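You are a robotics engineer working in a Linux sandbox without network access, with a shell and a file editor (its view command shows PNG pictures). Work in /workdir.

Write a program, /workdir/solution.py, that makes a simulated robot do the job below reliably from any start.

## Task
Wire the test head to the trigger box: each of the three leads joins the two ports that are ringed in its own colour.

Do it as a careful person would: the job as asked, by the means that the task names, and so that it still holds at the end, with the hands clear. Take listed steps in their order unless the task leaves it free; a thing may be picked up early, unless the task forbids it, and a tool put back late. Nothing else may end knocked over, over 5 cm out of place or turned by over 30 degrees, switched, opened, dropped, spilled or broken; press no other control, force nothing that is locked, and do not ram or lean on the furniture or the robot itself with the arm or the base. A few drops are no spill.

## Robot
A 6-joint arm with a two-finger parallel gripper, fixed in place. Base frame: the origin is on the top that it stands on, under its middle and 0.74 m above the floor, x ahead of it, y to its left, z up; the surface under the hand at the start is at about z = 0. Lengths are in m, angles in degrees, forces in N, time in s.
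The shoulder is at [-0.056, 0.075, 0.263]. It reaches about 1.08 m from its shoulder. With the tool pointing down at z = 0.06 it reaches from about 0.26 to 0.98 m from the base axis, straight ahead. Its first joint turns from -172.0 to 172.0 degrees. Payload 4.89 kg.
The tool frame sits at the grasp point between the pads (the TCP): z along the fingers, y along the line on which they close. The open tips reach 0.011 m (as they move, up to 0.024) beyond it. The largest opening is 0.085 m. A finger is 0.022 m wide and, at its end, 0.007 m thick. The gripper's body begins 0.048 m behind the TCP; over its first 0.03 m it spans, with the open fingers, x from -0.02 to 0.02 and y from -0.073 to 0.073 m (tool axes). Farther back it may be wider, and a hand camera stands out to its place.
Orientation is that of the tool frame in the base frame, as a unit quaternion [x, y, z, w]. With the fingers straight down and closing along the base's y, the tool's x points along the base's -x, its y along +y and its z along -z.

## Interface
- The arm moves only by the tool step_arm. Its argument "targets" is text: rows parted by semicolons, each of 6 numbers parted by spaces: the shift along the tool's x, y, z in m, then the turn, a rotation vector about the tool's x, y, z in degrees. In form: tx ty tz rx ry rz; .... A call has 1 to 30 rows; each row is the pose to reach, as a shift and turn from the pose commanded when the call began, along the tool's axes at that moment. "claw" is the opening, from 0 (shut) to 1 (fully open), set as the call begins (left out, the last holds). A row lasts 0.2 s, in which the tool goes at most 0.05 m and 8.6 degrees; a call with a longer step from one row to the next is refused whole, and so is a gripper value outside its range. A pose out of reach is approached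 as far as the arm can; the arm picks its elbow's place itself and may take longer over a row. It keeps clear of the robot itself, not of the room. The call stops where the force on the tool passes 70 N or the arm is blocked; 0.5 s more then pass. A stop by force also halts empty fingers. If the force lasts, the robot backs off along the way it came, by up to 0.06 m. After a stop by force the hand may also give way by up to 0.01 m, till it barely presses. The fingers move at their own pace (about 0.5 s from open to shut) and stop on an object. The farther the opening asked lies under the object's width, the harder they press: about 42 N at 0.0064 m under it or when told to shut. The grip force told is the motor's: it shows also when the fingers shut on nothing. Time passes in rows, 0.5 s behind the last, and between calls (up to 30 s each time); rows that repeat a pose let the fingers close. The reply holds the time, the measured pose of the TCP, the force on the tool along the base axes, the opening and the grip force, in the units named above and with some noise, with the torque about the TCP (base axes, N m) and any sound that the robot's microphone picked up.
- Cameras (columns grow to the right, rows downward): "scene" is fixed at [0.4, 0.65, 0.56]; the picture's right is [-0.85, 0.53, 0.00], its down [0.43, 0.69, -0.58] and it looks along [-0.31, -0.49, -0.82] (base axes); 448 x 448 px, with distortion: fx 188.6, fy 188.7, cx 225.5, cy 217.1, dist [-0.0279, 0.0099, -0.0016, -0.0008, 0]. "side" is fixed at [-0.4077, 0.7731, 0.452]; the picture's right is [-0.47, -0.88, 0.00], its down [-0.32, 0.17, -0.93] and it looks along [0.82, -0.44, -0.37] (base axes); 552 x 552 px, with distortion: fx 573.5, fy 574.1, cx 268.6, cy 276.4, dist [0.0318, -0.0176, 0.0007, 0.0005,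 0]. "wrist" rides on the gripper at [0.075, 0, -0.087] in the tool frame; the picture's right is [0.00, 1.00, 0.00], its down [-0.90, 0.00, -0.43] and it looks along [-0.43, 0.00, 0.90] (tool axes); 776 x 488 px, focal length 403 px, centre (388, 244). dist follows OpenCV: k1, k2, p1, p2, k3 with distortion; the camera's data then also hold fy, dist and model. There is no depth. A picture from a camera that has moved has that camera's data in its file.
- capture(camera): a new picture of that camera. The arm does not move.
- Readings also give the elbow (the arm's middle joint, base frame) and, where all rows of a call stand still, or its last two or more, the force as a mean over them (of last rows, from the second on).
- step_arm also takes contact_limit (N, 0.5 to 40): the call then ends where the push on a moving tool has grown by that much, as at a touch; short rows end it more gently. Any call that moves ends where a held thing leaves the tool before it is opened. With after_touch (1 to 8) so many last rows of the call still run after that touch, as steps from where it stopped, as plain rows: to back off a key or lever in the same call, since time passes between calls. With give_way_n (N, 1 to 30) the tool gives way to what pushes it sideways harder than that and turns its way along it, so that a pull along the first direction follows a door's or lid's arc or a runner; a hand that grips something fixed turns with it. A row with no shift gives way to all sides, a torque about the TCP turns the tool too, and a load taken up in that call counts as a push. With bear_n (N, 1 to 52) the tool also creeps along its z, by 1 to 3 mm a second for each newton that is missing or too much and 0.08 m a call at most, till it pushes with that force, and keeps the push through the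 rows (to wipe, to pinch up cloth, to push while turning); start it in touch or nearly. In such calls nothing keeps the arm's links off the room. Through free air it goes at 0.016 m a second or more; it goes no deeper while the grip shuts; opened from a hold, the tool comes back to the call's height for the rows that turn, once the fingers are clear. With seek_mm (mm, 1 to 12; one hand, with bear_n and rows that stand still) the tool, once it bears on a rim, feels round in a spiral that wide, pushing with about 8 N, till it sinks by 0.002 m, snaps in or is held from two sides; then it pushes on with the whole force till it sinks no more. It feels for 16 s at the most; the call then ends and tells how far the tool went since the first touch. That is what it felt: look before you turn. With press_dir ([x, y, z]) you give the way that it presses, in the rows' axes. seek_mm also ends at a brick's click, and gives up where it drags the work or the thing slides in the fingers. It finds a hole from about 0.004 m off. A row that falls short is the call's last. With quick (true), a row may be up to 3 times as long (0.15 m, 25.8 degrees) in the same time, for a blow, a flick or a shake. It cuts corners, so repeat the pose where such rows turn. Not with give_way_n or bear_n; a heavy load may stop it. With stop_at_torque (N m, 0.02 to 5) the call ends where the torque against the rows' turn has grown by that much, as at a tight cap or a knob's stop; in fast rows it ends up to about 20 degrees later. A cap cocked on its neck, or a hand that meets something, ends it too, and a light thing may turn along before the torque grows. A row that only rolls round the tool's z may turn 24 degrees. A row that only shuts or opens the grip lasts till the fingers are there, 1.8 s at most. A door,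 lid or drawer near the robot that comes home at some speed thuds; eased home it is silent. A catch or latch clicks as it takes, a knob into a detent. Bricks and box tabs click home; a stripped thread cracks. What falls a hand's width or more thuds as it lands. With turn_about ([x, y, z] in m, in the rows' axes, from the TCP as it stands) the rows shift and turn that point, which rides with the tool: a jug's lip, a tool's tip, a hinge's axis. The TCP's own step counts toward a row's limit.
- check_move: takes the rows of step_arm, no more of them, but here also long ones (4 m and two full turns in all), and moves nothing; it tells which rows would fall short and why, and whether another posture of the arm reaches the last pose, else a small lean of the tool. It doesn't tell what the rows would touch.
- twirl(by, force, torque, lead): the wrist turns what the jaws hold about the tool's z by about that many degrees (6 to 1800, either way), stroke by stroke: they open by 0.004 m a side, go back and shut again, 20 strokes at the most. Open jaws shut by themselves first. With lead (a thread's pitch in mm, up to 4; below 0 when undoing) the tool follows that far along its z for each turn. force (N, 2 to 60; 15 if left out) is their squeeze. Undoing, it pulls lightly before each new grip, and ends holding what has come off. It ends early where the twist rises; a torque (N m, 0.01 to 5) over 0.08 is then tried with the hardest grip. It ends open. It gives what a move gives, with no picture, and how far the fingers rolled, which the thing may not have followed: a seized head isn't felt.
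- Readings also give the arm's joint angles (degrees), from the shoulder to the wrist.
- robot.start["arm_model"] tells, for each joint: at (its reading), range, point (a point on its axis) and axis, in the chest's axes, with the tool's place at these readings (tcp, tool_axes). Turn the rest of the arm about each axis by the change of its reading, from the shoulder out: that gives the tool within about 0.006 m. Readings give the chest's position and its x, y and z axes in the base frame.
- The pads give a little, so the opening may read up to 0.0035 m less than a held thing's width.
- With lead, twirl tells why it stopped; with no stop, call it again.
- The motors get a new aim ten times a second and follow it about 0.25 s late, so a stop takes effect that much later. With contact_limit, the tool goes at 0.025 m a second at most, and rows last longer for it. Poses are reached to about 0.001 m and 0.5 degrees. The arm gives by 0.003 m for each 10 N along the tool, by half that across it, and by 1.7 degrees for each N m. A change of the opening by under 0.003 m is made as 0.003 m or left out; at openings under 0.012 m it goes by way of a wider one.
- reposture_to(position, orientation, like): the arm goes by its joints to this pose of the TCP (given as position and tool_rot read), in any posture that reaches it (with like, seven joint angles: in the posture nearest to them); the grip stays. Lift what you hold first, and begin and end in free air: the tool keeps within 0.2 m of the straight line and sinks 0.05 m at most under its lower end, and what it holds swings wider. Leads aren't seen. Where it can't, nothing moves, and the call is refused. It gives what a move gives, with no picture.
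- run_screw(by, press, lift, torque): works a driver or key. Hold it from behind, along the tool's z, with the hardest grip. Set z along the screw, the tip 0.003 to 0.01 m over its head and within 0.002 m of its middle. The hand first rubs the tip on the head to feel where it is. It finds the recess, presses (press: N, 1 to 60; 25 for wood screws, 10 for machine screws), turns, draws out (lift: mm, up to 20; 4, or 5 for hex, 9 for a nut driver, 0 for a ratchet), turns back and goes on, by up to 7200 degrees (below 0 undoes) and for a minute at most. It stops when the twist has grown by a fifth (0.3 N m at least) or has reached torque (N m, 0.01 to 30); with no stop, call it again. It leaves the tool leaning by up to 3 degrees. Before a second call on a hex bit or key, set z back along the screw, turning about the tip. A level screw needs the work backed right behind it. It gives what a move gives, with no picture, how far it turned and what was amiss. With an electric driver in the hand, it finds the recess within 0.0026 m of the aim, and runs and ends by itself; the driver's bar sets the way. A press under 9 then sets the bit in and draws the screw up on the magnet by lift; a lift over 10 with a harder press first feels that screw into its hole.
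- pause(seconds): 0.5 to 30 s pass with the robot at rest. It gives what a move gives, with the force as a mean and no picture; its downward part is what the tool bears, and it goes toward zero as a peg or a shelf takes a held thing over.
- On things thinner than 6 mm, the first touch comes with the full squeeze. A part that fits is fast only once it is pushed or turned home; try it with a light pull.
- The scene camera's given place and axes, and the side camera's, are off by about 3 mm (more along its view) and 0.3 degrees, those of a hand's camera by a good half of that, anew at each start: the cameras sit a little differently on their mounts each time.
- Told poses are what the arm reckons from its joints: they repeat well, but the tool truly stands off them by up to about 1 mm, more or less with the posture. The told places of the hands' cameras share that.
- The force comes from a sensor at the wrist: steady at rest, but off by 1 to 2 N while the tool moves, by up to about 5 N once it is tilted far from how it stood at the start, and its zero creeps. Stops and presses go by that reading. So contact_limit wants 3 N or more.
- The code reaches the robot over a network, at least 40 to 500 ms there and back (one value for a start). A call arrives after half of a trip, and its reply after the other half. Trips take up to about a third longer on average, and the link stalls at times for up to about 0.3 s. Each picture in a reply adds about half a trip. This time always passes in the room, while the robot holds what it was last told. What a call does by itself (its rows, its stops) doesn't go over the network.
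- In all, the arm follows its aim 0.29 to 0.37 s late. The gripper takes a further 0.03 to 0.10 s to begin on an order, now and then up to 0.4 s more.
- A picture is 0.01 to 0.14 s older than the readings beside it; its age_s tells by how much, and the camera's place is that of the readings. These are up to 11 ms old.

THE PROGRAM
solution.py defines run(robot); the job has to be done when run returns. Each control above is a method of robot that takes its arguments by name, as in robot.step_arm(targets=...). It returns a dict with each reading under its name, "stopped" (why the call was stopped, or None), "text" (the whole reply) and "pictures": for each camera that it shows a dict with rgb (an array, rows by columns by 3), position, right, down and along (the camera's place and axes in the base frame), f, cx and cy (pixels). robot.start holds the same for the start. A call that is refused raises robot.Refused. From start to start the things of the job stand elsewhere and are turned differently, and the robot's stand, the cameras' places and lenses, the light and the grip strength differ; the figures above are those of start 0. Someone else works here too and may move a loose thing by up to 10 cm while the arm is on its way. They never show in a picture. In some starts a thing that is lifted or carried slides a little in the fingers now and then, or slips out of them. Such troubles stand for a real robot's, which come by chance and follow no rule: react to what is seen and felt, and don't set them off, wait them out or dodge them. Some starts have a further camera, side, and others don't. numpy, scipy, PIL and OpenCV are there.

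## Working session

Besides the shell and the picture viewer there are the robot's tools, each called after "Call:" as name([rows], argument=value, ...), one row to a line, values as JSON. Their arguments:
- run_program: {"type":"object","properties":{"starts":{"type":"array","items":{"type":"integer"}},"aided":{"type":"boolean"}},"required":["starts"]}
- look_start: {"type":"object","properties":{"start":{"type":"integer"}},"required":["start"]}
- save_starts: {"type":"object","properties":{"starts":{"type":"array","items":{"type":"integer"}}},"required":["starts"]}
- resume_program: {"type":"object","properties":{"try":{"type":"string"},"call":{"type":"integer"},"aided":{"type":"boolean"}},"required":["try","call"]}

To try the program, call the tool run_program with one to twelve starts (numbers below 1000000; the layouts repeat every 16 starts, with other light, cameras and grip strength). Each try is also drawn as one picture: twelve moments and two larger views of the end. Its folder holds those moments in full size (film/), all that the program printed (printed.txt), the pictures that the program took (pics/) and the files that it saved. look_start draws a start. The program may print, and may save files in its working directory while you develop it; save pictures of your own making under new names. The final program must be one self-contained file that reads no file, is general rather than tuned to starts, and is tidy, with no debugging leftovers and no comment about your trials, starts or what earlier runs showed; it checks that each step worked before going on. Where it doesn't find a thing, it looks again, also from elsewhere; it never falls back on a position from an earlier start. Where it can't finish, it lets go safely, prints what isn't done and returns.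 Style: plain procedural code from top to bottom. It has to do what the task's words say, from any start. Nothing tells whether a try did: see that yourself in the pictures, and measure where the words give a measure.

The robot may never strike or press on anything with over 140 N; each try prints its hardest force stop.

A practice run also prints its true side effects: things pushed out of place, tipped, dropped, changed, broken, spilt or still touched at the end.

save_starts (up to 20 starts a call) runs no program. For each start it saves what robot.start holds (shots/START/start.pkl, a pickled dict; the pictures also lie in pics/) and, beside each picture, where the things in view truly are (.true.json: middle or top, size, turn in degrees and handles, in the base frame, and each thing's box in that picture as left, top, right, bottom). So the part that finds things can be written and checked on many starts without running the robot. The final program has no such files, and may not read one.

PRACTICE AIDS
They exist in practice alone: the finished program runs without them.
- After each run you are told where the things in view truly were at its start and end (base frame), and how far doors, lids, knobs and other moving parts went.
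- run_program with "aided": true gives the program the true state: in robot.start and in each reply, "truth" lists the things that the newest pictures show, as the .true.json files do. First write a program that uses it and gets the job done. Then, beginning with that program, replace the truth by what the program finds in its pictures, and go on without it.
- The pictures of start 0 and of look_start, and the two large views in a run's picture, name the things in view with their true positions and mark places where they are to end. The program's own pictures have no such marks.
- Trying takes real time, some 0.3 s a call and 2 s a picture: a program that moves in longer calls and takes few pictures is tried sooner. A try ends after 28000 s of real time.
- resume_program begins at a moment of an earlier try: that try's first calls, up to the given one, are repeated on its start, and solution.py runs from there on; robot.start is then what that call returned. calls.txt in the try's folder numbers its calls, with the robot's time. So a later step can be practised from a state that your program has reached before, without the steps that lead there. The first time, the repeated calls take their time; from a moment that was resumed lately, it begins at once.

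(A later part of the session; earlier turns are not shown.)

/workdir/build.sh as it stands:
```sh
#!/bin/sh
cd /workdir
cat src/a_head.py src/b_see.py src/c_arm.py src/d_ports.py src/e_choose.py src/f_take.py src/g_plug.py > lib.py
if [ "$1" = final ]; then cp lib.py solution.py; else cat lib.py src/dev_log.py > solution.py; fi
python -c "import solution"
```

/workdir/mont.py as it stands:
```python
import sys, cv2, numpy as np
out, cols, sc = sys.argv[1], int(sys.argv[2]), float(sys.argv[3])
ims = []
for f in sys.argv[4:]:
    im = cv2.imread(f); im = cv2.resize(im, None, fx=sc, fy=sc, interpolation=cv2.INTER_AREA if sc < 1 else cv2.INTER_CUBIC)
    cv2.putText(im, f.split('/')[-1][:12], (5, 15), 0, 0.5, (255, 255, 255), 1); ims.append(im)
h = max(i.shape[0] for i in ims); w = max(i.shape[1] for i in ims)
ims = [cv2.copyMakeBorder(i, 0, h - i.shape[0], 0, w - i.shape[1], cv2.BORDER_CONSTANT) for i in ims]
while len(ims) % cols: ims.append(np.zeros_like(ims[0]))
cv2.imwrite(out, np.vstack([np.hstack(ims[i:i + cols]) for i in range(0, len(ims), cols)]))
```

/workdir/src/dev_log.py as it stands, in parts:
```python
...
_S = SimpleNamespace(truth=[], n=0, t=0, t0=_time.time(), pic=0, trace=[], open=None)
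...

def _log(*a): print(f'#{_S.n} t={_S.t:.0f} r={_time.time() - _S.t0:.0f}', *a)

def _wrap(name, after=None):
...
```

View /workdir/v/a.png

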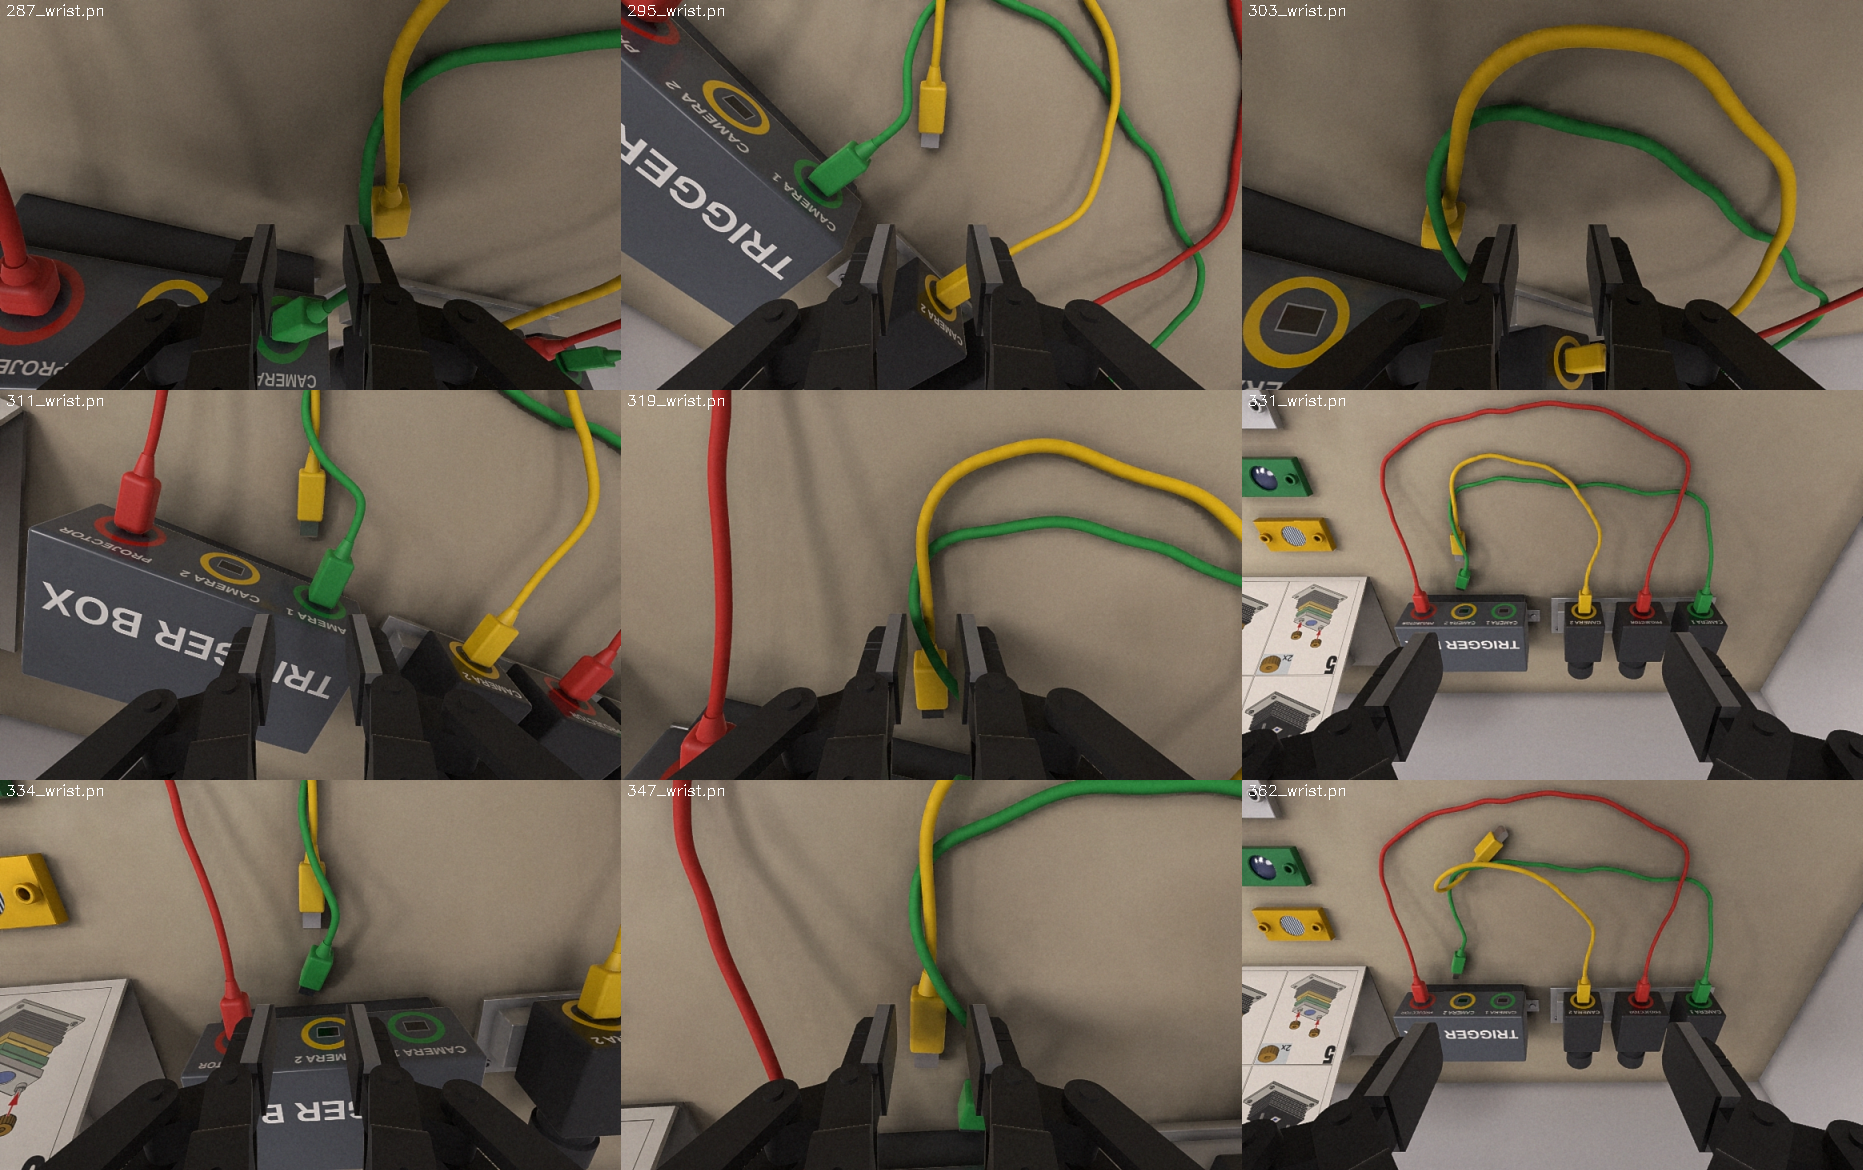

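```bash
cd /workdir && python - <<'EOF'
s = open('src/dev_log.py').read()
s = s.replace("def _log(*a): print(f'#{_S.n} t={_S.t:.0f} r={_time.time() - _S.t0:.0f}', *a)",
"def _log(*a):\n    with open('log.txt', 'a') as f: print(f'#{_S.n} t={_S.t:.0f}', *a, file=f)")
open('src/dev_log.py', 'w').write(s)
EOF
cat > odd.sh <<'EOF'
#!/bin/sh
for d in "$@"; do echo "== $d $(tail -1 $d/log.txt) $(cat $d/printed.txt | head -3)"
grep -E "None$|False|heard|lay_down|tow|push_|limit|blocked|left the|slip|roll" $d/log.txt | grep -v "way_in None" | cut -c1-210
grep "in hand" $d/log.txt | sed 's/[][]/ /g' | awk '{ if ($5>2.5||$5<-2.5||$7>2.5||$7<-2.5||$9>7||$9<-7) print }' | cut -c1-120
done
EOF
cat > ok.py <<'EOF'
import sys, re
# judge from the reply text pasted in a file is not possible: print the gaps the program saw at its last check
for d in sys.argv[1:]:
    L = [l.split()[3:5] for l in open(d + '/log.txt') if ' gap_at ' in l][-6:]
    print(d, L)
EOF
./build.sh
```

```text
(no output)
```

Call:
run_program(starts=[112,113,114,115,116,117,118,119,120,121,122,123])

```text
start 112: the program ran to its end; ended at 284 s after 189 calls; force stops 0; side effects: none; picture: runs/024_start112/film.png
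truly, at the start (base frame, m): red lead middle [0.172, 0.489, 0.003]; red plug middle [0.302, 0.702, 0.008], turned -86.0 degrees; red plug middle [0.328, 0.293, 0.008], turned -89.0 degrees; green lead middle [0.168, 0.471, 0.006]; green plug middle [0.243, 0.656, 0.008], turned -74.0 degrees; green plug middle [0.323, 0.35, 0.008], turned -75.0 degrees; yellow lead middle [0.224, 0.544, 0.003]; yellow plug middle [0.338, 0.634, 0.008], turned -103.0 degrees; yellow plug middle [0.288, 0.418, 0.008], turned -103.0 degrees; grating plate middle [0.303, 0.155, 0.009], turned -90.0 degrees; lens plate middle [0.228, 0.155, 0.009], turned -90.0 degrees; cracked filter middle [0.153, 0.155, 0.009], turned -90.0 degrees; rod thumb nut middle [0.303, 0.045, 0.008], turned 90.0 degrees; projector leaflet middle [0.467, 0.015, 0.133], turned -90.0 degrees
truly, at the end (base frame, m): red lead middle [0.223, 0.472, 0.016]; red plug middle [0.382, 0.615, 0.049], turned -90.0 degrees; red plug middle [0.382, 0.315, 0.049], turned -90.0 degrees; green lead middle [0.26, 0.555, 0.021]; green plug middle [0.383, 0.694, 0.05], turned -88.0 degrees; green plug middle [0.384, 0.425, 0.049], turned -89.0 degrees; yellow lead middle [0.287, 0.45, 0.029]; yellow plug middle [0.384, 0.535, 0.05], turned -90.0 degrees; yellow plug middle [0.384, 0.37, 0.05], turned -90.0 degrees; grating plate middle [0.303, 0.155, 0.009], turned -90.0 degrees; lens plate middle [0.228, 0.155, 0.009], turned -90.0 degrees; projector leaflet middle [0.467, 0.015, 0.133], turned -90.0 degrees; cracked filter middle [0.153, 0.155, 0.009], turned -90.0 degrees; rod thumb nut middle [0.303, 0.045, 0.008], turned 90.0 degrees; rod thumb nut middle [0.303, -0.015, 0.008], turned 90.0 degrees

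start 113: the program ran to its end; ended at 324 s after 226 calls; force stops 0; side effects: none; picture: runs/024_start113/film.png
truly, at the start (base frame, m): red lead middle [0.698, -0.194, 0.004]; red plug middle [0.903, -0.335, 0.008], turned -180.0 degrees; red plug middle [0.5, -0.344, 0.008], turned -177.0 degrees; green lead middle [0.573, -0.197, 0.004]; green plug middle [0.738, -0.305, 0.008], turned -176.0 degrees; green plug middle [0.425, -0.326, 0.008], turned -177.0 degrees; yellow lead middle [0.713, -0.257, 0.003]; yellow plug middle [0.818, -0.354, 0.008], turned 176.0 degrees; yellow plug middle [0.597, -0.341, 0.008], turned 176.0 degrees; cracked filter middle [0.355, -0.203, 0.009], turned 180.0 degrees; lens plate middle [0.355, -0.278, 0.009], turned 180.0 degrees; grating plate middle [0.355, -0.353, 0.009], turned 180.0 degrees
truly, at the end (base frame, m): red lead middle [0.7, -0.294, 0.017]; red plug middle [0.816, -0.432, 0.05], turned 178.0 degrees; red plug middle [0.515, -0.432, 0.05], turned 179.0 degrees; green lead middle [0.754, -0.308, 0.022]; green plug middle [0.895, -0.434, 0.05], turned -180.0 degrees; green plug middle [0.625, -0.434, 0.049], turned -180.0 degrees; yellow lead middle [0.653, -0.337, 0.029]; yellow plug middle [0.735, -0.434, 0.049], turned 180.0 degrees; yellow plug middle [0.57, -0.434, 0.049], turned -180.0 degrees; grating plate middle [0.355, -0.353, 0.009], turned 180.0 degrees; lens plate middle [0.355, -0.278, 0.009], turned 180.0 degrees; projector leaflet middle [0.215, -0.517, 0.133], turned 180.0 degrees; cracked filter middle [0.355, -0.203, 0.009], turned 180.0 degrees; rod thumb nut middle [0.245, -0.353, 0.008], turned 0.0 degrees; rod thumb nut middle [0.185, -0.353, 0.008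], turned 0.0 degrees

start 114: the program ran to its end; ended at 320 s after 194 calls; force stops 0; side effects: none; picture: runs/024_start114/film.png
truly, at the start (base frame, m): red lead middle [0.159, 0.481, 0.003]; red plug middle [0.293, 0.693, 0.008], turned -87.0 degrees; red plug middle [0.314, 0.284, 0.008], turned -87.0 degrees; green lead middle [0.228, 0.475, 0.003]; green plug middle [0.347, 0.633, 0.008], turned -90.0 degrees; green plug middle [0.348, 0.317, 0.008], turned -90.0 degrees; yellow lead middle [0.283, 0.588, 0.005]; yellow plug middle [0.402, 0.672, 0.008], turned -103.0 degrees; yellow plug middle [0.351, 0.456, 0.008], turned -103.0 degrees; grating plate middle [0.353, 0.205, 0.009], turned -90.0 degrees; lens plate middle [0.278, 0.205, 0.009], turned -90.0 degrees; cracked filter middle [0.203, 0.205, 0.009], turned -90.0 degrees
truly, at the end (base frame, m): red lead middle [0.294, 0.537, 0.016]; red plug middle [0.432, 0.665, 0.049], turned -91.0 degrees; red plug middle [0.432, 0.364, 0.05], turned -86.0 degrees; green lead middle [0.309, 0.598, 0.022]; green plug middle [0.434, 0.745, 0.05], turned -90.0 degrees; green plug middle [0.434, 0.475, 0.05], turned -90.0 degrees; yellow lead middle [0.332, 0.505, 0.031]; yellow plug middle [0.434, 0.586, 0.049], turned -91.0 degrees; yellow plug middle [0.434, 0.42, 0.05], turned -90.0 degrees; grating plate middle [0.353, 0.205, 0.009], turned -90.0 degrees; lens plate middle [0.278, 0.205, 0.009], turned -90.0 degrees; projector leaflet middle [0.517, 0.065, 0.133], turned -90.0 degrees; cracked filter middle [0.203, 0.205, 0.009], turned -90.0 degrees; rod thumb nut middle [0.353, 0.095, 0.008], turned 90.0 degrees; rod thumb nut middle [0.353, 0.035, 0.008], turned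 90.0 degrees

start 115: the program ran to its end; ended at 293 s after 194 calls; force stops 0; side effects: none; picture: runs/024_start115/film.png
truly, at the start (base frame, m): red lead middle [0.142, 0.585, 0.003]; red plug middle [0.321, 0.76, 0.008], turned -100.0 degrees; red plug middle [0.247, 0.357, 0.008], turned -100.0 degrees; green lead middle [0.218, 0.532, 0.003]; green plug middle [0.321, 0.701, 0.008], turned -84.0 degrees; green plug middle [0.352, 0.387, 0.008], turned -84.0 degrees; yellow lead middle [0.245, 0.462, 0.004]; yellow plug middle [0.328, 0.555, 0.008], turned -87.0 degrees; yellow plug middle [0.34, 0.334, 0.008], turned -87.0 degrees; cracked filter middle [0.153, 0.205, 0.009], turned -90.0 degrees; lens plate middle [0.228, 0.205, 0.009], turned -90.0 degrees; grating plate middle [0.303, 0.205, 0.009], turned -90.0 degrees
truly, at the end (base frame, m): red lead middle [0.223, 0.525, 0.016]; red plug middle [0.382, 0.665, 0.049], turned -91.0 degrees; red plug middle [0.382, 0.365, 0.05], turned -90.0 degrees; green lead middle [0.262, 0.613, 0.019]; green plug middle [0.384, 0.745, 0.049], turned -90.0 degrees; green plug middle [0.384, 0.475, 0.05], turned -89.0 degrees; yellow lead middle [0.29, 0.53, 0.032]; yellow plug middle [0.384, 0.585, 0.05], turned -90.0 degrees; yellow plug middle [0.384, 0.42, 0.049], turned -90.0 degrees; grating plate middle [0.303, 0.205, 0.009], turned -90.0 degrees; lens plate middle [0.228, 0.205, 0.009], turned -90.0 degrees; projector leaflet middle [0.467, 0.065, 0.133], turned -90.0 degrees; cracked filter middle [0.153, 0.205, 0.009], turned -90.0 degrees; rod thumb nut middle [0.303, 0.095, 0.008], turned 90.0 degrees; rod thumb nut middle [0.303, 0.035, 0.008], turned 90.0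 degrees

start 116: the program ran to its end; ended at 421 s after 300 calls; force stops 0; side effects: none; picture: runs/024_start116/film.png
truly, at the start (base frame, m): red lead middle [0.198, 0.525, 0.005]; red plug middle [0.364, 0.712, 0.008], turned -96.0 degrees; red plug middle [0.324, 0.31, 0.008], turned -94.0 degrees; green lead middle [0.172, 0.407, 0.003]; green plug middle [0.32, 0.537, 0.008], turned -102.0 degrees; green plug middle [0.257, 0.228, 0.008], turned -101.0 degrees; yellow lead middle [0.256, 0.338, 0.003]; yellow plug middle [0.274, 0.48, 0.008], turned -58.0 degrees; yellow plug middle [0.392, 0.292, 0.008], turned -58.0 degrees; grating plate middle [0.353, 0.155, 0.009], turned -90.0 degrees; lens plate middle [0.278, 0.155, 0.009], turned -90.0 degrees; projector leaflet middle [0.517, 0.015, 0.133], turned -90.0 degrees
truly, at the end (base frame, m): red lead middle [0.274, 0.477, 0.016]; red plug middle [0.432, 0.615, 0.049], turned -91.0 degrees; red plug middle [0.431, 0.315, 0.05], turned -90.0 degrees; green lead middle [0.314, 0.545, 0.022]; green plug middle [0.434, 0.694, 0.05], turned -88.0 degrees; green plug middle [0.434, 0.425, 0.05], turned -90.0 degrees; yellow lead middle [0.346, 0.438, 0.022]; yellow plug middle [0.434, 0.535, 0.05], turned -89.0 degrees; yellow plug middle [0.433, 0.369, 0.049], turned -87.0 degrees; grating plate middle [0.353, 0.155, 0.009], turned -90.0 degrees; lens plate middle [0.278, 0.155, 0.009], turned -90.0 degrees; projector leaflet middle [0.517, 0.015, 0.133], turned -90.0 degrees; cracked filter middle [0.203, 0.155, 0.009], turned -90.0 degrees; rod thumb nut middle [0.353, 0.045, 0.008], turned 90.0 degrees; rod thumb nut middle [0.353, -0.015, 0.008], turned 90.0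 degrees

start 117: the program ran to its end; ended at 295 s after 192 calls; force stops 0; side effects: none; picture: runs/024_start117/film.png
truly, at the start (base frame, m): red lead middle [0.167, 0.555, 0.004]; red plug middle [0.287, 0.751, 0.008], turned -93.0 degrees; red plug middle [0.333, 0.345, 0.008], turned -92.0 degrees; green lead middle [0.143, 0.479, 0.004]; green plug middle [0.301, 0.598, 0.008], turned -106.0 degrees; green plug middle [0.214, 0.294, 0.008], turned -106.0 degrees; yellow lead middle [0.221, 0.598, 0.003]; yellow plug middle [0.348, 0.668, 0.008], turned -111.0 degrees; yellow plug middle [0.265, 0.462, 0.008], turned -112.0 degrees; cracked filter middle [0.153, 0.205, 0.009], turned -90.0 degrees; lens plate middle [0.228, 0.205, 0.009], turned -90.0 degrees
truly, at the end (base frame, m): red lead middle [0.243, 0.559, 0.016]; red plug middle [0.382, 0.665, 0.049], turned -90.0 degrees; red plug middle [0.383, 0.365, 0.049], turned -90.0 degrees; green lead middle [0.259, 0.593, 0.022]; green plug middle [0.384, 0.745, 0.05], turned -90.0 degrees; green plug middle [0.384, 0.475, 0.05], turned -90.0 degrees; yellow lead middle [0.287, 0.503, 0.03]; yellow plug middle [0.384, 0.585, 0.05], turned -90.0 degrees; yellow plug middle [0.384, 0.42, 0.049], turned -90.0 degrees; grating plate middle [0.303, 0.205, 0.009], turned -90.0 degrees; lens plate middle [0.228, 0.205, 0.009], turned -90.0 degrees; projector leaflet middle [0.467, 0.065, 0.133], turned -90.0 degrees; cracked filter middle [0.153, 0.205, 0.009], turned -90.0 degrees; rod thumb nut middle [0.303, 0.095, 0.008], turned 90.0 degrees; rod thumb nut middle [0.303, 0.035, 0.008], turned 90.0 degrees

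start 118: the program ran to its end; ended at 267 s after 189 calls; force stops 0; side effects: none; picture: runs/024_start118/film.png
truly, at the start (base frame, m): red lead middle [0.671, -0.183, 0.003]; red plug middle [0.888, -0.308, 0.008], turned -175.0 degrees; red plug middle [0.48, -0.345, 0.008], turned -175.0 degrees; green lead middle [0.694, -0.27, 0.003]; green plug middle [0.856, -0.384, 0.008], turned -178.0 degrees; green plug middle [0.54, -0.394, 0.008], turned -178.0 degrees; yellow lead middle [0.686, -0.274, 0.003]; yellow plug middle [0.798, -0.363, 0.008], turned -179.0 degrees; yellow plug middle [0.576, -0.365, 0.008], turned -179.0 degrees; projector leaflet middle [0.215, -0.517, 0.133], turned 180.0 degrees; rod thumb nut middle [0.245, -0.353, 0.008], turned 0.0 degrees; rod thumb nut middle [0.185, -0.353, 0.008], turned 0.0 degrees; grating plate middle [0.355, -0.353, 0.009], turned 180.0 degrees; lens plate middle [0.355, -0.278, 0.009], turned 180.0 degrees; cracked filter middle [0.355, -0.203, 0.009], turned 180.0 degrees; scrap tray middle [0.055, -0.313, 0.011], turned 180.0 degrees
truly, at the end (base frame, m): red lead middle [0.665, -0.273, 0.017]; red plug middle [0.815, -0.433, 0.05], turned 180.0 degrees; red plug middle [0.515, -0.433, 0.05], turned -180.0 degrees; green lead middle [0.76, -0.311, 0.021]; green plug middle [0.895, -0.434, 0.05], turned 180.0 degrees; green plug middle [0.625, -0.434, 0.05], turned -179.0 degrees; yellow lead middle [0.654, -0.337, 0.029]; yellow plug middle [0.735, -0.434, 0.05], turned 179.0 degrees; yellow plug middle [0.57, -0.433, 0.049], turned 180.0 degrees; grating plate middle [0.355, -0.353, 0.009], turned 180.0 degrees; lens plate middle [0.355, -0.278, 0.009], turned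 180.0 degrees; projector leaflet middle [0.215, -0.517, 0.133], turned 180.0 degrees; cracked filter middle [0.355, -0.203, 0.009], turned 180.0 degrees; rod thumb nut middle [0.245, -0.353, 0.008], turned 0.0 degrees; rod thumb nut middle [0.185, -0.353, 0.008], turned 0.0 degrees

start 119: the program ran to its end; ended at 289 s after 196 calls; force stops 0; side effects: none; picture: runs/024_start119/film.png
truly, at the start (base frame, m): red lead middle [0.221, 0.452, 0.003]; red plug middle [0.369, 0.658, 0.008], turned -91.0 degrees; red plug middle [0.363, 0.248, 0.008], turned -93.0 degrees; green lead middle [0.217, 0.437, 0.007]; green plug middle [0.294, 0.612, 0.008], turned -81.0 degrees; green plug middle [0.373, 0.304, 0.008], turned -80.0 degrees; yellow lead middle [0.231, 0.467, 0.005]; yellow plug middle [0.355, 0.538, 0.008], turned -111.0 degrees; yellow plug middle [0.275, 0.33, 0.008], turned -112.0 degrees; projector leaflet middle [0.517, -0.035, 0.133], turned -90.0 degrees; grating plate middle [0.353, 0.105, 0.009], turned -90.0 degrees; lens plate middle [0.278, 0.105, 0.009], turned -90.0 degrees; rod thumb nut middle [0.353, -0.005, 0.008], turned 90.0 degrees; rod thumb nut middle [0.353, -0.065, 0.008], turned 90.0 degrees; cracked filter middle [0.203, 0.105, 0.009], turned -90.0 degrees
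truly, at the end (base frame, m): red lead middle [0.274, 0.423, 0.017]; red plug middle [0.432, 0.565, 0.05], turned -90.0 degrees; red plug middle [0.433, 0.265, 0.049], turned -90.0 degrees; green lead middle [0.325, 0.478, 0.024]; green plug middle [0.434, 0.644, 0.05], turned -87.0 degrees; green plug middle [0.434, 0.374, 0.049], turned -88.0 degrees; yellow lead middle [0.338, 0.411, 0.026]; yellow plug middle [0.434, 0.485, 0.05], turned -91.0 degrees; yellow plug middle [0.434, 0.32, 0.049], turned -89.0 degrees; grating plate middle [0.353, 0.105, 0.009], turned -90.0 degrees; lens plate middle [0.278, 0.105, 0.009], turned -90.0 degrees; projector leaflet middle [0.517, -0.035, 0.133], turned -90.0 degrees; cracked filter middle [0.203, 0.105, 0.009], turned -90.0 degrees; rod thumb nut middle [0.353, -0.005, 0.008], turned 90.0 degrees; rod thumb nut middle [0.353, -0.065, 0.008], turned 90.0 degrees

start 120: the program ran to its end; ended at 307 s after 198 calls; force stops 0; side effects: none; picture: runs/024_start120/film.png
truly, at the start (base frame, m): red lead middle [0.458, -0.214, 0.003]; red plug middle [0.691, -0.307, 0.008], turned -167.0 degrees; red plug middle [0.292, -0.402, 0.008], turned -167.0 degrees; green lead middle [0.513, -0.272, 0.003]; green plug middle [0.659, -0.406, 0.008], turned 174.0 degrees; green plug middle [0.344, -0.375, 0.008], turned 174.0 degrees; yellow lead middle [0.514, -0.3, 0.003]; yellow plug middle [0.624, -0.392, 0.008], turned 179.0 degrees; yellow plug middle [0.402, -0.389, 0.008], turned 179.0 degrees
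truly, at the end (base frame, m): red lead middle [0.463, -0.274, 0.017]; red plug middle [0.615, -0.433, 0.05], turned 180.0 degrees; red plug middle [0.315, -0.433, 0.049], turned -180.0 degrees; green lead middle [0.558, -0.31, 0.021]; green plug middle [0.695, -0.434, 0.05], turned -180.0 degrees; green plug middle [0.425, -0.434, 0.05], turned -180.0 degrees; yellow lead middle [0.454, -0.337, 0.029]; yellow plug middle [0.535, -0.433, 0.05], turned 180.0 degrees; yellow plug middle [0.37, -0.433, 0.049], turned 179.0 degrees; grating plate middle [0.155, -0.353, 0.009], turned 180.0 degrees; lens plate middle [0.155, -0.278, 0.009], turned 180.0 degrees; projector leaflet middle [0.015, -0.517, 0.133], turned 180.0 degrees; cracked filter middle [0.155, -0.203, 0.009], turned 180.0 degrees

start 121: the program ran to its end; ended at 295 s after 215 calls; force stops 0; side effects: none; picture: runs/024_start121/film.png
truly, at the start (base frame, m): red lead middle [0.096, 0.436, 0.003]; red plug middle [0.247, 0.636, 0.008], turned -92.0 degrees; red plug middle [0.234, 0.226, 0.008], turned -92.0 degrees; green lead middle [0.185, 0.407, 0.004]; green plug middle [0.299, 0.57, 0.008], turned -87.0 degrees; green plug middle [0.309, 0.253, 0.008], turned -88.0 degrees; yellow lead middle [0.255, 0.512, 0.003]; yellow plug middle [0.341, 0.626, 0.008], turned -88.0 degrees; yellow plug middle [0.35, 0.404, 0.008], turned -88.0 degrees; projector leaflet middle [0.467, 0.015, 0.133], turned -90.0 degrees; grating plate middle [0.303, 0.155, 0.009], turned -90.0 degrees; rod thumb nut middle [0.303, 0.045, 0.008], turned 90.0 degrees; rod thumb nut middle [0.303, -0.015, 0.008], turned 90.0 degrees; lens plate middle [0.228, 0.155, 0.009], turned -90.0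 degrees; cracked filter middle [0.153, 0.155, 0.009], turned -90.0 degrees
truly, at the end (base frame, m): red lead middle [0.244, 0.505, 0.018]; red plug middle [0.382, 0.615, 0.05], turned -90.0 degrees; red plug middle [0.382, 0.316, 0.051], turned -92.0 degrees; green lead middle [0.258, 0.551, 0.022]; green plug middle [0.384, 0.695, 0.05], turned -90.0 degrees; green plug middle [0.384, 0.425, 0.05], turned -90.0 degrees; yellow lead middle [0.287, 0.453, 0.031]; yellow plug middle [0.384, 0.536, 0.05], turned -90.0 degrees; yellow plug middle [0.384, 0.37, 0.05], turned -90.0 degrees; grating plate middle [0.303, 0.155, 0.009], turned -90.0 degrees; lens plate middle [0.228, 0.155, 0.009], turned -90.0 degrees; projector leaflet middle [0.467, 0.015, 0.133], turned -90.0 degrees; cracked filter middle [0.153, 0.155, 0.009], turned -90.0 degrees

start 122: the program ran to its end; ended at 322 s after 223 calls; force stops 0; side effects: none; picture: runs/024_start122/film.png
truly, at the start (base frame, m): red lead middle [0.196, 0.594, 0.003]; red plug middle [0.369, 0.776, 0.008], turned -99.0 degrees; red plug middle [0.308, 0.37, 0.008], turned -99.0 degrees; green lead middle [0.265, 0.55, 0.003]; green plug middle [0.373, 0.713, 0.008], turned -88.0 degrees; green plug middle [0.394, 0.398, 0.008], turned -87.0 degrees; yellow lead middle [0.236, 0.561, 0.007]; yellow plug middle [0.339, 0.663, 0.008], turned -95.0 degrees; yellow plug middle [0.313, 0.442, 0.008], turned -95.0 degrees; projector leaflet middle [0.517, 0.065, 0.133], turned -90.0 degrees; grating plate middle [0.353, 0.205, 0.009], turned -90.0 degrees; rod thumb nut middle [0.353, 0.095, 0.008], turned 90.0 degrees
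truly, at the end (base frame, m): red lead middle [0.277, 0.533, 0.016]; red plug middle [0.432, 0.665, 0.05], turned -90.0 degrees; red plug middle [0.431, 0.365, 0.049], turned -90.0 degrees; green lead middle [0.31, 0.609, 0.02]; green plug middle [0.434, 0.745, 0.05], turned -90.0 degrees; green plug middle [0.433, 0.475, 0.049], turned -90.0 degrees; yellow lead middle [0.336, 0.502, 0.034]; yellow plug middle [0.433, 0.586, 0.05], turned -91.0 degrees; yellow plug middle [0.434, 0.42, 0.05], turned -89.0 degrees; grating plate middle [0.353, 0.205, 0.009], turned -90.0 degrees; lens plate middle [0.278, 0.205, 0.009], turned -90.0 degrees; projector leaflet middle [0.517, 0.065, 0.133], turned -90.0 degrees; cracked filter middle [0.203, 0.205, 0.009], turned -90.0 degrees; rod thumb nut middle [0.353, 0.095, 0.008], turned 90.0 degrees; rod thumb nut middle [0.353, 0.035, 0.008], turned 90.0 degrees

start 123: the program ran to its end; ended at 262 s after 185 calls; force stops 0; side effects: none; picture: runs/024_start123/film.png
truly, at the start (base frame, m): red lead middle [0.142, 0.624, 0.003]; red plug middle [0.293, 0.824, 0.008], turned -92.0 degrees; red plug middle [0.279, 0.414, 0.008], turned -92.0 degrees; green lead middle [0.18, 0.63, 0.003]; green plug middle [0.326, 0.763, 0.008], turned -101.0 degrees; green plug middle [0.267, 0.452, 0.008], turned -101.0 degrees; yellow lead middle [0.222, 0.635, 0.003]; yellow plug middle [0.336, 0.721, 0.008], turned -104.0 degrees; yellow plug middle [0.284, 0.505, 0.008], turned -104.0 degrees
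truly, at the end (base frame, m): red lead middle [0.223, 0.573, 0.016]; red plug middle [0.382, 0.715, 0.049], turned -90.0 degrees; red plug middle [0.382, 0.415, 0.049], turned -90.0 degrees; green lead middle [0.261, 0.658, 0.02]; green plug middle [0.384, 0.795, 0.05], turned -90.0 degrees; green plug middle [0.384, 0.525, 0.05], turned -90.0 degrees; yellow lead middle [0.287, 0.553, 0.029]; yellow plug middle [0.383, 0.635, 0.05], turned -90.0 degrees; yellow plug middle [0.384, 0.47, 0.05], turned -89.0 degrees; grating plate middle [0.303, 0.255, 0.009], turned -90.0 degrees; lens plate middle [0.228, 0.255, 0.009], turned -90.0 degrees; projector leaflet middle [0.467, 0.115, 0.133], turned -90.0 degrees; cracked filter middle [0.153, 0.255, 0.009], turned -90.0 degrees; rod thumb nut middle [0.303, 0.145, 0.008], turned 90.0 degrees; rod thumb nut middle [0.303, 0.085, 0.008], turned 90.0 degrees
```

```bash
cd /workdir; ./odd.sh runs/024_*; python ok.py runs/024_*
```

```text
== runs/024_start112 #189 t=284 end 
== runs/024_start113 #226 t=324 end 
== runs/024_start114 #194 t=320 end 
#179 t=296 in hand   5.7  0.3 -2.5  pitch 6.6 match 0.97 pic 35 open (0.016, 39.8) expected 
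== runs/024_start115 #194 t=293 end 
== runs/024_start116 #300 t=421 end 
#140 t=202 take None
#147 t=209 take None
#195 t=282     step_arm position: [0.3277, 0.3292, 0.0528] | wrist_force: [0.1, 2.5, 0.2] | opening: 0.0037 | heard: pop
#197 t=285 lay_down None
#198 t=286 tow None
#233 t=335 gap_at green1 None
#239 t=341 take None
#246 t=348 take None
#266 t=374 lay_down None
#267 t=375 tow None
#168 t=237 in hand   4.1 -0.5 -0.7  pitch 4.0 match 0.96 pic 36 open (0.0161, 28.8) expected 
#220 t=316 in hand  -0.3 -0.4  1.5  pitch -8.6 match 0.97 pic 43 open (0.0163, 28.7) expected 
== runs/024_start117 #192 t=295 end 
#175 t=271 in hand  -1.2 -0.4  1.2  pitch -7.3 match 0.97 pic 35 open (0.016, 33.5) expected 
== runs/024_start118 #189 t=267 end 
== runs/024_start119 #196 t=289 end 
== runs/024_start120 #198 t=307 end 
== runs/024_start121 #215 t=295 end 
#103 t=138 in hand  0.1 0.6 1.4  pitch -7.3 match 0.94 pic 25 open (0.0161, 44.4) expected 
== runs/024_start122 #223 t=322 end 
#50 t=64 enter_port False off [-9.3  1.4 -2.7] rot [0.5 1.6 0.3] F [-1.4, -0.3, 0.0]
#54 t=72 lay_down None
#48 t=53 in hand   2.6 -1.2 -1.5  pitch 4.6 match 0.98 pic 17 open (0.0164, 34.4) expected 
== runs/024_start123 #185 t=262 end 
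runs/024_start112 [['green0', '0.6'], ['red0', '0.7'], ['yellow0', '0.3'], ['green1', '0.2'], ['yellow1', '-0.8'], ['red1', '0.4']]
runs/024_start113 [['green0', '0.1'], ['red0', '0.0'], ['yellow0', '0.1'], ['green1', '1.0'], ['yellow1', '-0.3'], ['red1', '0.8']]
runs/024_start114 [['green0', '-0.1'], ['red0', '0.4'], ['yellow0', '0.3'], ['green1', '0.8'], ['yellow1', '0.4'], ['red1', '1.7']]
runs/024_start115 [['green0', '0.2'], ['red0', '0.4'], ['yellow0', '0.2'], ['green1', '0.6'], ['yellow1', '0.3'], ['red1', '1.1']]
runs/024_start116 [['green0', '1.1'], ['red0', '1.1'], ['yellow0', '0.2'], ['green1', '1.3'], ['yellow1', '1.2'], ['red1', '1.2']]
runs/024_start117 [['green0', '-0.2'], ['red0', '0.8'], ['yellow0', '0.4'], ['green1', '0.3'], ['yellow1', '0.1'], ['red1', '0.5']]
runs/024_start118 [['green0', '0.4'], ['red0', '-0.0'], ['yellow0', '-0.0'], ['green1', '1.2'], ['yellow1', '0.7'], ['red1', '0.1']]
runs/024_start119 [['green0', '0.8'], ['red0', '-0.1'], ['yellow0', '0.9'], ['green1', '1.3'], ['yellow1', '0.6'], ['red1', '1.2']]
runs/024_start120 [['green0', '0.2'], ['red0', '0.4'], ['yellow0', '1.2'], ['green1', '0.6'], ['yellow1', '0.8'], ['red1', '0.8']]
runs/024_start121 [['green0', '0.0'], ['red0', '-0.3'], ['yellow0', '-0.2'], ['green1', '0.5'], ['yellow1', '-0.4'], ['red1', '0.4']]
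runs/024_start122 [['green0', '0.6'], ['red0', '1.4'], ['yellow0', '1.8'], ['green1', '1.6'], ['yellow1', '-0.2'], ['red1', '1.8']]
runs/024_start123 [['green0', '0.2'], ['red0', '0.8'], ['yellow0', '1.2'], ['green1', '0.4'], ['yellow1', '0.2'], ['red1', '0.7']]
```

```bash
cd /workdir && grep -v "check_grip\|carry\|step_arm.*touch$" runs/024_start116/log.txt | cut -c1-200 | sed -n '2p;26,95p'; cat > picno.py <<'EOF'
import sys, glob
run = sys.argv[1]
caps = [int(l.split()[0]) for l in open(f'runs/{run}/calls.txt') if 'capture' in l]
pics = sorted(p.split('/')[-1][:-10] for p in glob.glob(f'runs/{run}/pics/*_wrist.png'))
pics = sorted(pics, key=int)
m = dict(zip(caps[::-1], pics[::-1]))
print(' '.join(f'runs/{run}/pics/{m[max(c for c in m if c <= int(a))]}_wrist.png' for a in sys.argv[2:]))
EOF
```

```text
#30 t=31 survey g[318.4 537.6]349,0.98 g[256.  226.7]348,0.97 r[363.2 711.5]-5,0.97 r[324.7 308.6]-4,0.96 y[272.1 477.8]31,0.94 y[391.5 290.2]31,0.94
#95 t=131 take grip(lean 0 offset [-4.1 -0.  22.9] depth 0.006)
#100 t=145 in hand [ 1.2 -0.4 -0.9] pitch -0.9 match 0.98 pic 24 open (0.0161, 29.3) expected 
#102 t=152     step_arm position: [0.4241, 0.4247, 0.0735] | wrist_force: [-2.4, 1.2, -0.5] | opening: 0.0161 | went: [0.0055, 0.0002, 0.0005] | stopped in row 2: sank
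#102 t=152 enter_port True off [-5.7  0.6  0.5] rot [0.7 1.1 0.1] F [-2.4, 1.2, -0.5]
#105 t=156 press_home True off [-1.5  0.6 -0.3] rot [ 0.1 -0.7  0.1] F [-1.6, 0.7, -0.5] -4.6/2 0.1/10s 0.0/2
#110 t=161 survey y[391.4 290.4]31,0.95 y[272.2 477.8]31,0.94 r[422.5 499.1]58,0.90
#110 t=161 choose <yellow [391.4 290.4   7.5] 31> [yellow1]
#113 t=164 find_again <yellow [391.1 290.4   7.5] 32>
#114 t=164 way_in None
#119 t=169 find_again <yellow [391.2 290.5   7.5] 32>
#122 t=174 take grip(lean 10 offset [-4.5 -0.  21.9] depth 0.0015)
#126 t=182 in hand [ 2.1 -0.1 -1.8] pitch 1.5 match 0.87 pic 28 open (0.0161, 29.1) expected 
#127 t=186 enter_port True off [-7.   0.1 -0.4] rot [-0.2  0.  -0.2] F [3.0, 0.8, -0.9]
#132 t=193 press_home True off [ 0.3  0.5 -1.1] rot [-0.1 -1.1 -0. ] F [2.8, 1.4, -3.0] -7.6/-2 -5.0/11 -3.9/16 0.2/10s 0.0/-3
#137 t=199 survey y[287.2 478.2]8,0.95 r[421.9 498.2]58,0.90
#137 t=199 choose <red [421.9 498.2   7.5] 58> [red1]
#140 t=202 find_again <red [417.5 498.7   7.5] 47>
#140 t=202 take None
#144 t=206 survey y[286.9 477.7]8,0.96 r[421.6 497.5]58,0.90
#144 t=206 choose <red [421.6 497.5   7.5] 58> [red1]
#147 t=209 find_again <red [417.6 498.7   7.5] 47>
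#147 t=209 take None
#151 t=213 survey y[286.5 478.1]8,0.96 r[421.1 497.8]58,0.90
#151 t=213 choose <yellow [286.5 478.1   7.5] 8> [yellow0]
#154 t=216 find_again <yellow [287.6 478.1   7.5] 8>
#155 t=216 way_in [4.7 2.7 0. ]
#162 t=224 find_again <yellow [287.6 478.1   7.5] 8>
#164 t=227 take grip(lean 0 offset [-4.2  0.  23.4] depth 0.006)
#168 t=237 in hand [ 4.1 -0.5 -0.7] pitch 4.0 match 0.96 pic 36 open (0.0161, 28.8) expected 
#170 t=245     step_arm position: [0.4224, 0.5347, 0.0718] | wrist_force: [-1.3, 0.7, -0.7] | opening: 0.0161 | went: [0.0083, -0.0002, -0.0017] | stopped in row 2: sank
#170 t=245 enter_port True off [-5.5  0.4 -2.5] rot [0.1 1.4 0.5] F [-1.3, 0.7, -0.7]
#175 t=252 press_home True off [-0.   0.9 -3. ] rot [-0.1 -0.7 -0.2] F [-4.2, -0.5, -0.2] -5.6/1 -4.9/19 -3.7/24 0.3/19s 0.0/4
#180 t=257 survey r[417.7 499. ]59,0.91
#180 t=257 choose <red [417.7 499.    7.5] 59> [red1]
#183 t=260 find_again <red [414.  499.8   7.5] 49>
#184 t=260 way_in None
#189 t=266 find_again <red [417.4 504.2   7.5] 52>
#192 t=271 take grip(lean 10 offset [-39.6  -0.   27.1] depth 0.0015)
#195 t=282     step_arm position: [0.3277, 0.3292, 0.0528] | wrist_force: [0.1, 2.5, 0.2] | opening: 0.0037 | heard: pop
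#197 t=285 lay_down None
#198 t=286 tow None
#202 t=291 survey r[341.8 381.8]39,0.99
#202 t=291 choose <red [341.8 381.8   7.5] 39> [red1]
#205 t=293 find_again <red [341.  383.1   7.5] 37>
#206 t=293 way_in [8. 6. 0.]
#213 t=301 find_again <red [342.3 383.9   7.5] 37>
#215 t=305 take grip(lean 0 offset [-4.9 -0.  23.7] depth 0.006)
#220 t=316 in hand [-0.3 -0.4  1.5] pitch -8.6 match 0.97 pic 43 open (0.0163, 28.7) expected 
#221 t=320 enter_port True off [-5.3  0.3 -1.5] rot [0.2 1.4 0.1] F [-1.2, 1.4, 0.6]
#225 t=326 press_home True off [ 0.9  0.5 -2.5] rot [ 0.2 -1.4  0.1] F [-0.3, 5.0, -3.0] -6.5/2 -3.4/12 0.1/10s 0.0/0
#226 t=328 survey 
#230 t=332 gap_at green0 1.1
#230 t=332 gap_at red0 1.1
#230 t=332 gap_at yellow0 0.3
#233 t=335 gap_at green1 None
#233 t=335 gap_at yellow1 0.3
#233 t=335 gap_at red1 1.1
#236 t=338 survey g[422.1 395.3]14,0.97
#236 t=338 choose <green [422.1 395.3   7.5] 14> [green1]
#239 t=341 find_again <green [420.5 395.6   7.5] 14>
#239 t=341 take None
#243 t=345 survey g[422.6 395.4]14,0.97
#243 t=345 choose <green [422.6 395.4   7.5] 14> [green1]
#246 t=348 find_again <green [420.5 395.5   7.5] 14>
#246 t=348 take None
#250 t=352 survey g[422.5 395.7]14,0.97
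#250 t=352 choose <green [422.5 395.7   7.5] 14> [green1]
#253 t=355 find_again <green [420.5 395.7   7.5] 14>
#254 t=355 way_in None
#259 t=360 find_again <green [420.3 395.8   7.5] 13>
```

```bash
cd /workdir && grep -v "check_grip\|carry\|step_arm.*touch$" runs/024_start116/log.txt | cut -c1-200 | sed -n '3,25p'; python mont.py v/a.png 3 0.8 $(python picno.py 024_start116 30 56 84 110 140 180 202 233 239)
```

```text
#30 t=31 choose <red [363.2 711.5   7.5] -5> [red0]
#33 t=34 find_again <red [363.7 711.    7.5] -6>
#34 t=34 way_in None
#39 t=39 find_again <red [364.1 710.9   7.5] -6>
#41 t=43 take grip(lean 0 offset [-5.  -0.  18.6] depth 0.0015)
#45 t=52 in hand [ 1.9 -0.9 -1.6] pitch 0.1 match 0.98 pic 16 open (0.0161, 28.9) expected 
#46 t=56 enter_port True off [-6.4  0.7 -0.1] rot [0.2 0.1 0. ] F [1.5, 0.6, 0.1]
#50 t=61 press_home True off [-1.1  0.5 -0.6] rot [-0.1 -1.1  0.3] F [1.4, 4.5, -1.3] -7.4/4 -4.0/13 0.1/10s 0.0/-1
#55 t=68 survey g[318.5 537.5]349,0.98 g[255.9 226.8]348,0.97 y[272.1 477.7]31,0.94 y[391.5 290.1]31,0.94 r[324.8 308.8]-4,0.96
#55 t=68 choose <green [318.5 537.5   7.5] 349> [green0]
#58 t=71 find_again <green [318.1 537.1   7.5] 348>
#59 t=71 way_in None
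#64 t=76 find_again <green [318.5 537.1   7.5] 349>
#66 t=80 take grip(lean 0 offset [-6.1  0.  18.9] depth 0.0015)
#72 t=96 in hand [ 1.1 -0.3 -0.9] pitch -1.0 match 0.97 pic 20 open (0.0161, 28.5) expected 
#74 t=106     step_arm position: [0.4224, 0.6955, 0.0693] | wrist_force: [-1.4, 0.0, 0.5] | opening: 0.0161 | went: [0.005, 0.0009, 0.0003] | stopped in row 2: sank
#74 t=106 enter_port True off [-5.1  0.9 -0.3] rot [-0.6  1.3 -0.8] F [-1.4, 0.0, 0.5]
#78 t=111 press_home True off [-0.1  1.1 -1.3] rot [ 0.  -1.  -0.1] F [-1.1, -0.3, -0.6] -5.0/1 -3.9/17 0.1/14s 0.0/1
#83 t=117 survey y[272.  477.9]31,0.95 y[391.3 290.3]31,0.94 g[250.2 262.7]296,0.97 r[325.4 310.1]352,0.96
#83 t=117 choose <green [250.2 262.7   7.5] 296> [green1]
#86 t=121 find_again <green [248.5 263.3   7.5] 297>
#87 t=121 way_in [ 0. -0.  0.]
#93 t=127 find_again <green [248.9 263.3   7.5] 297>
```

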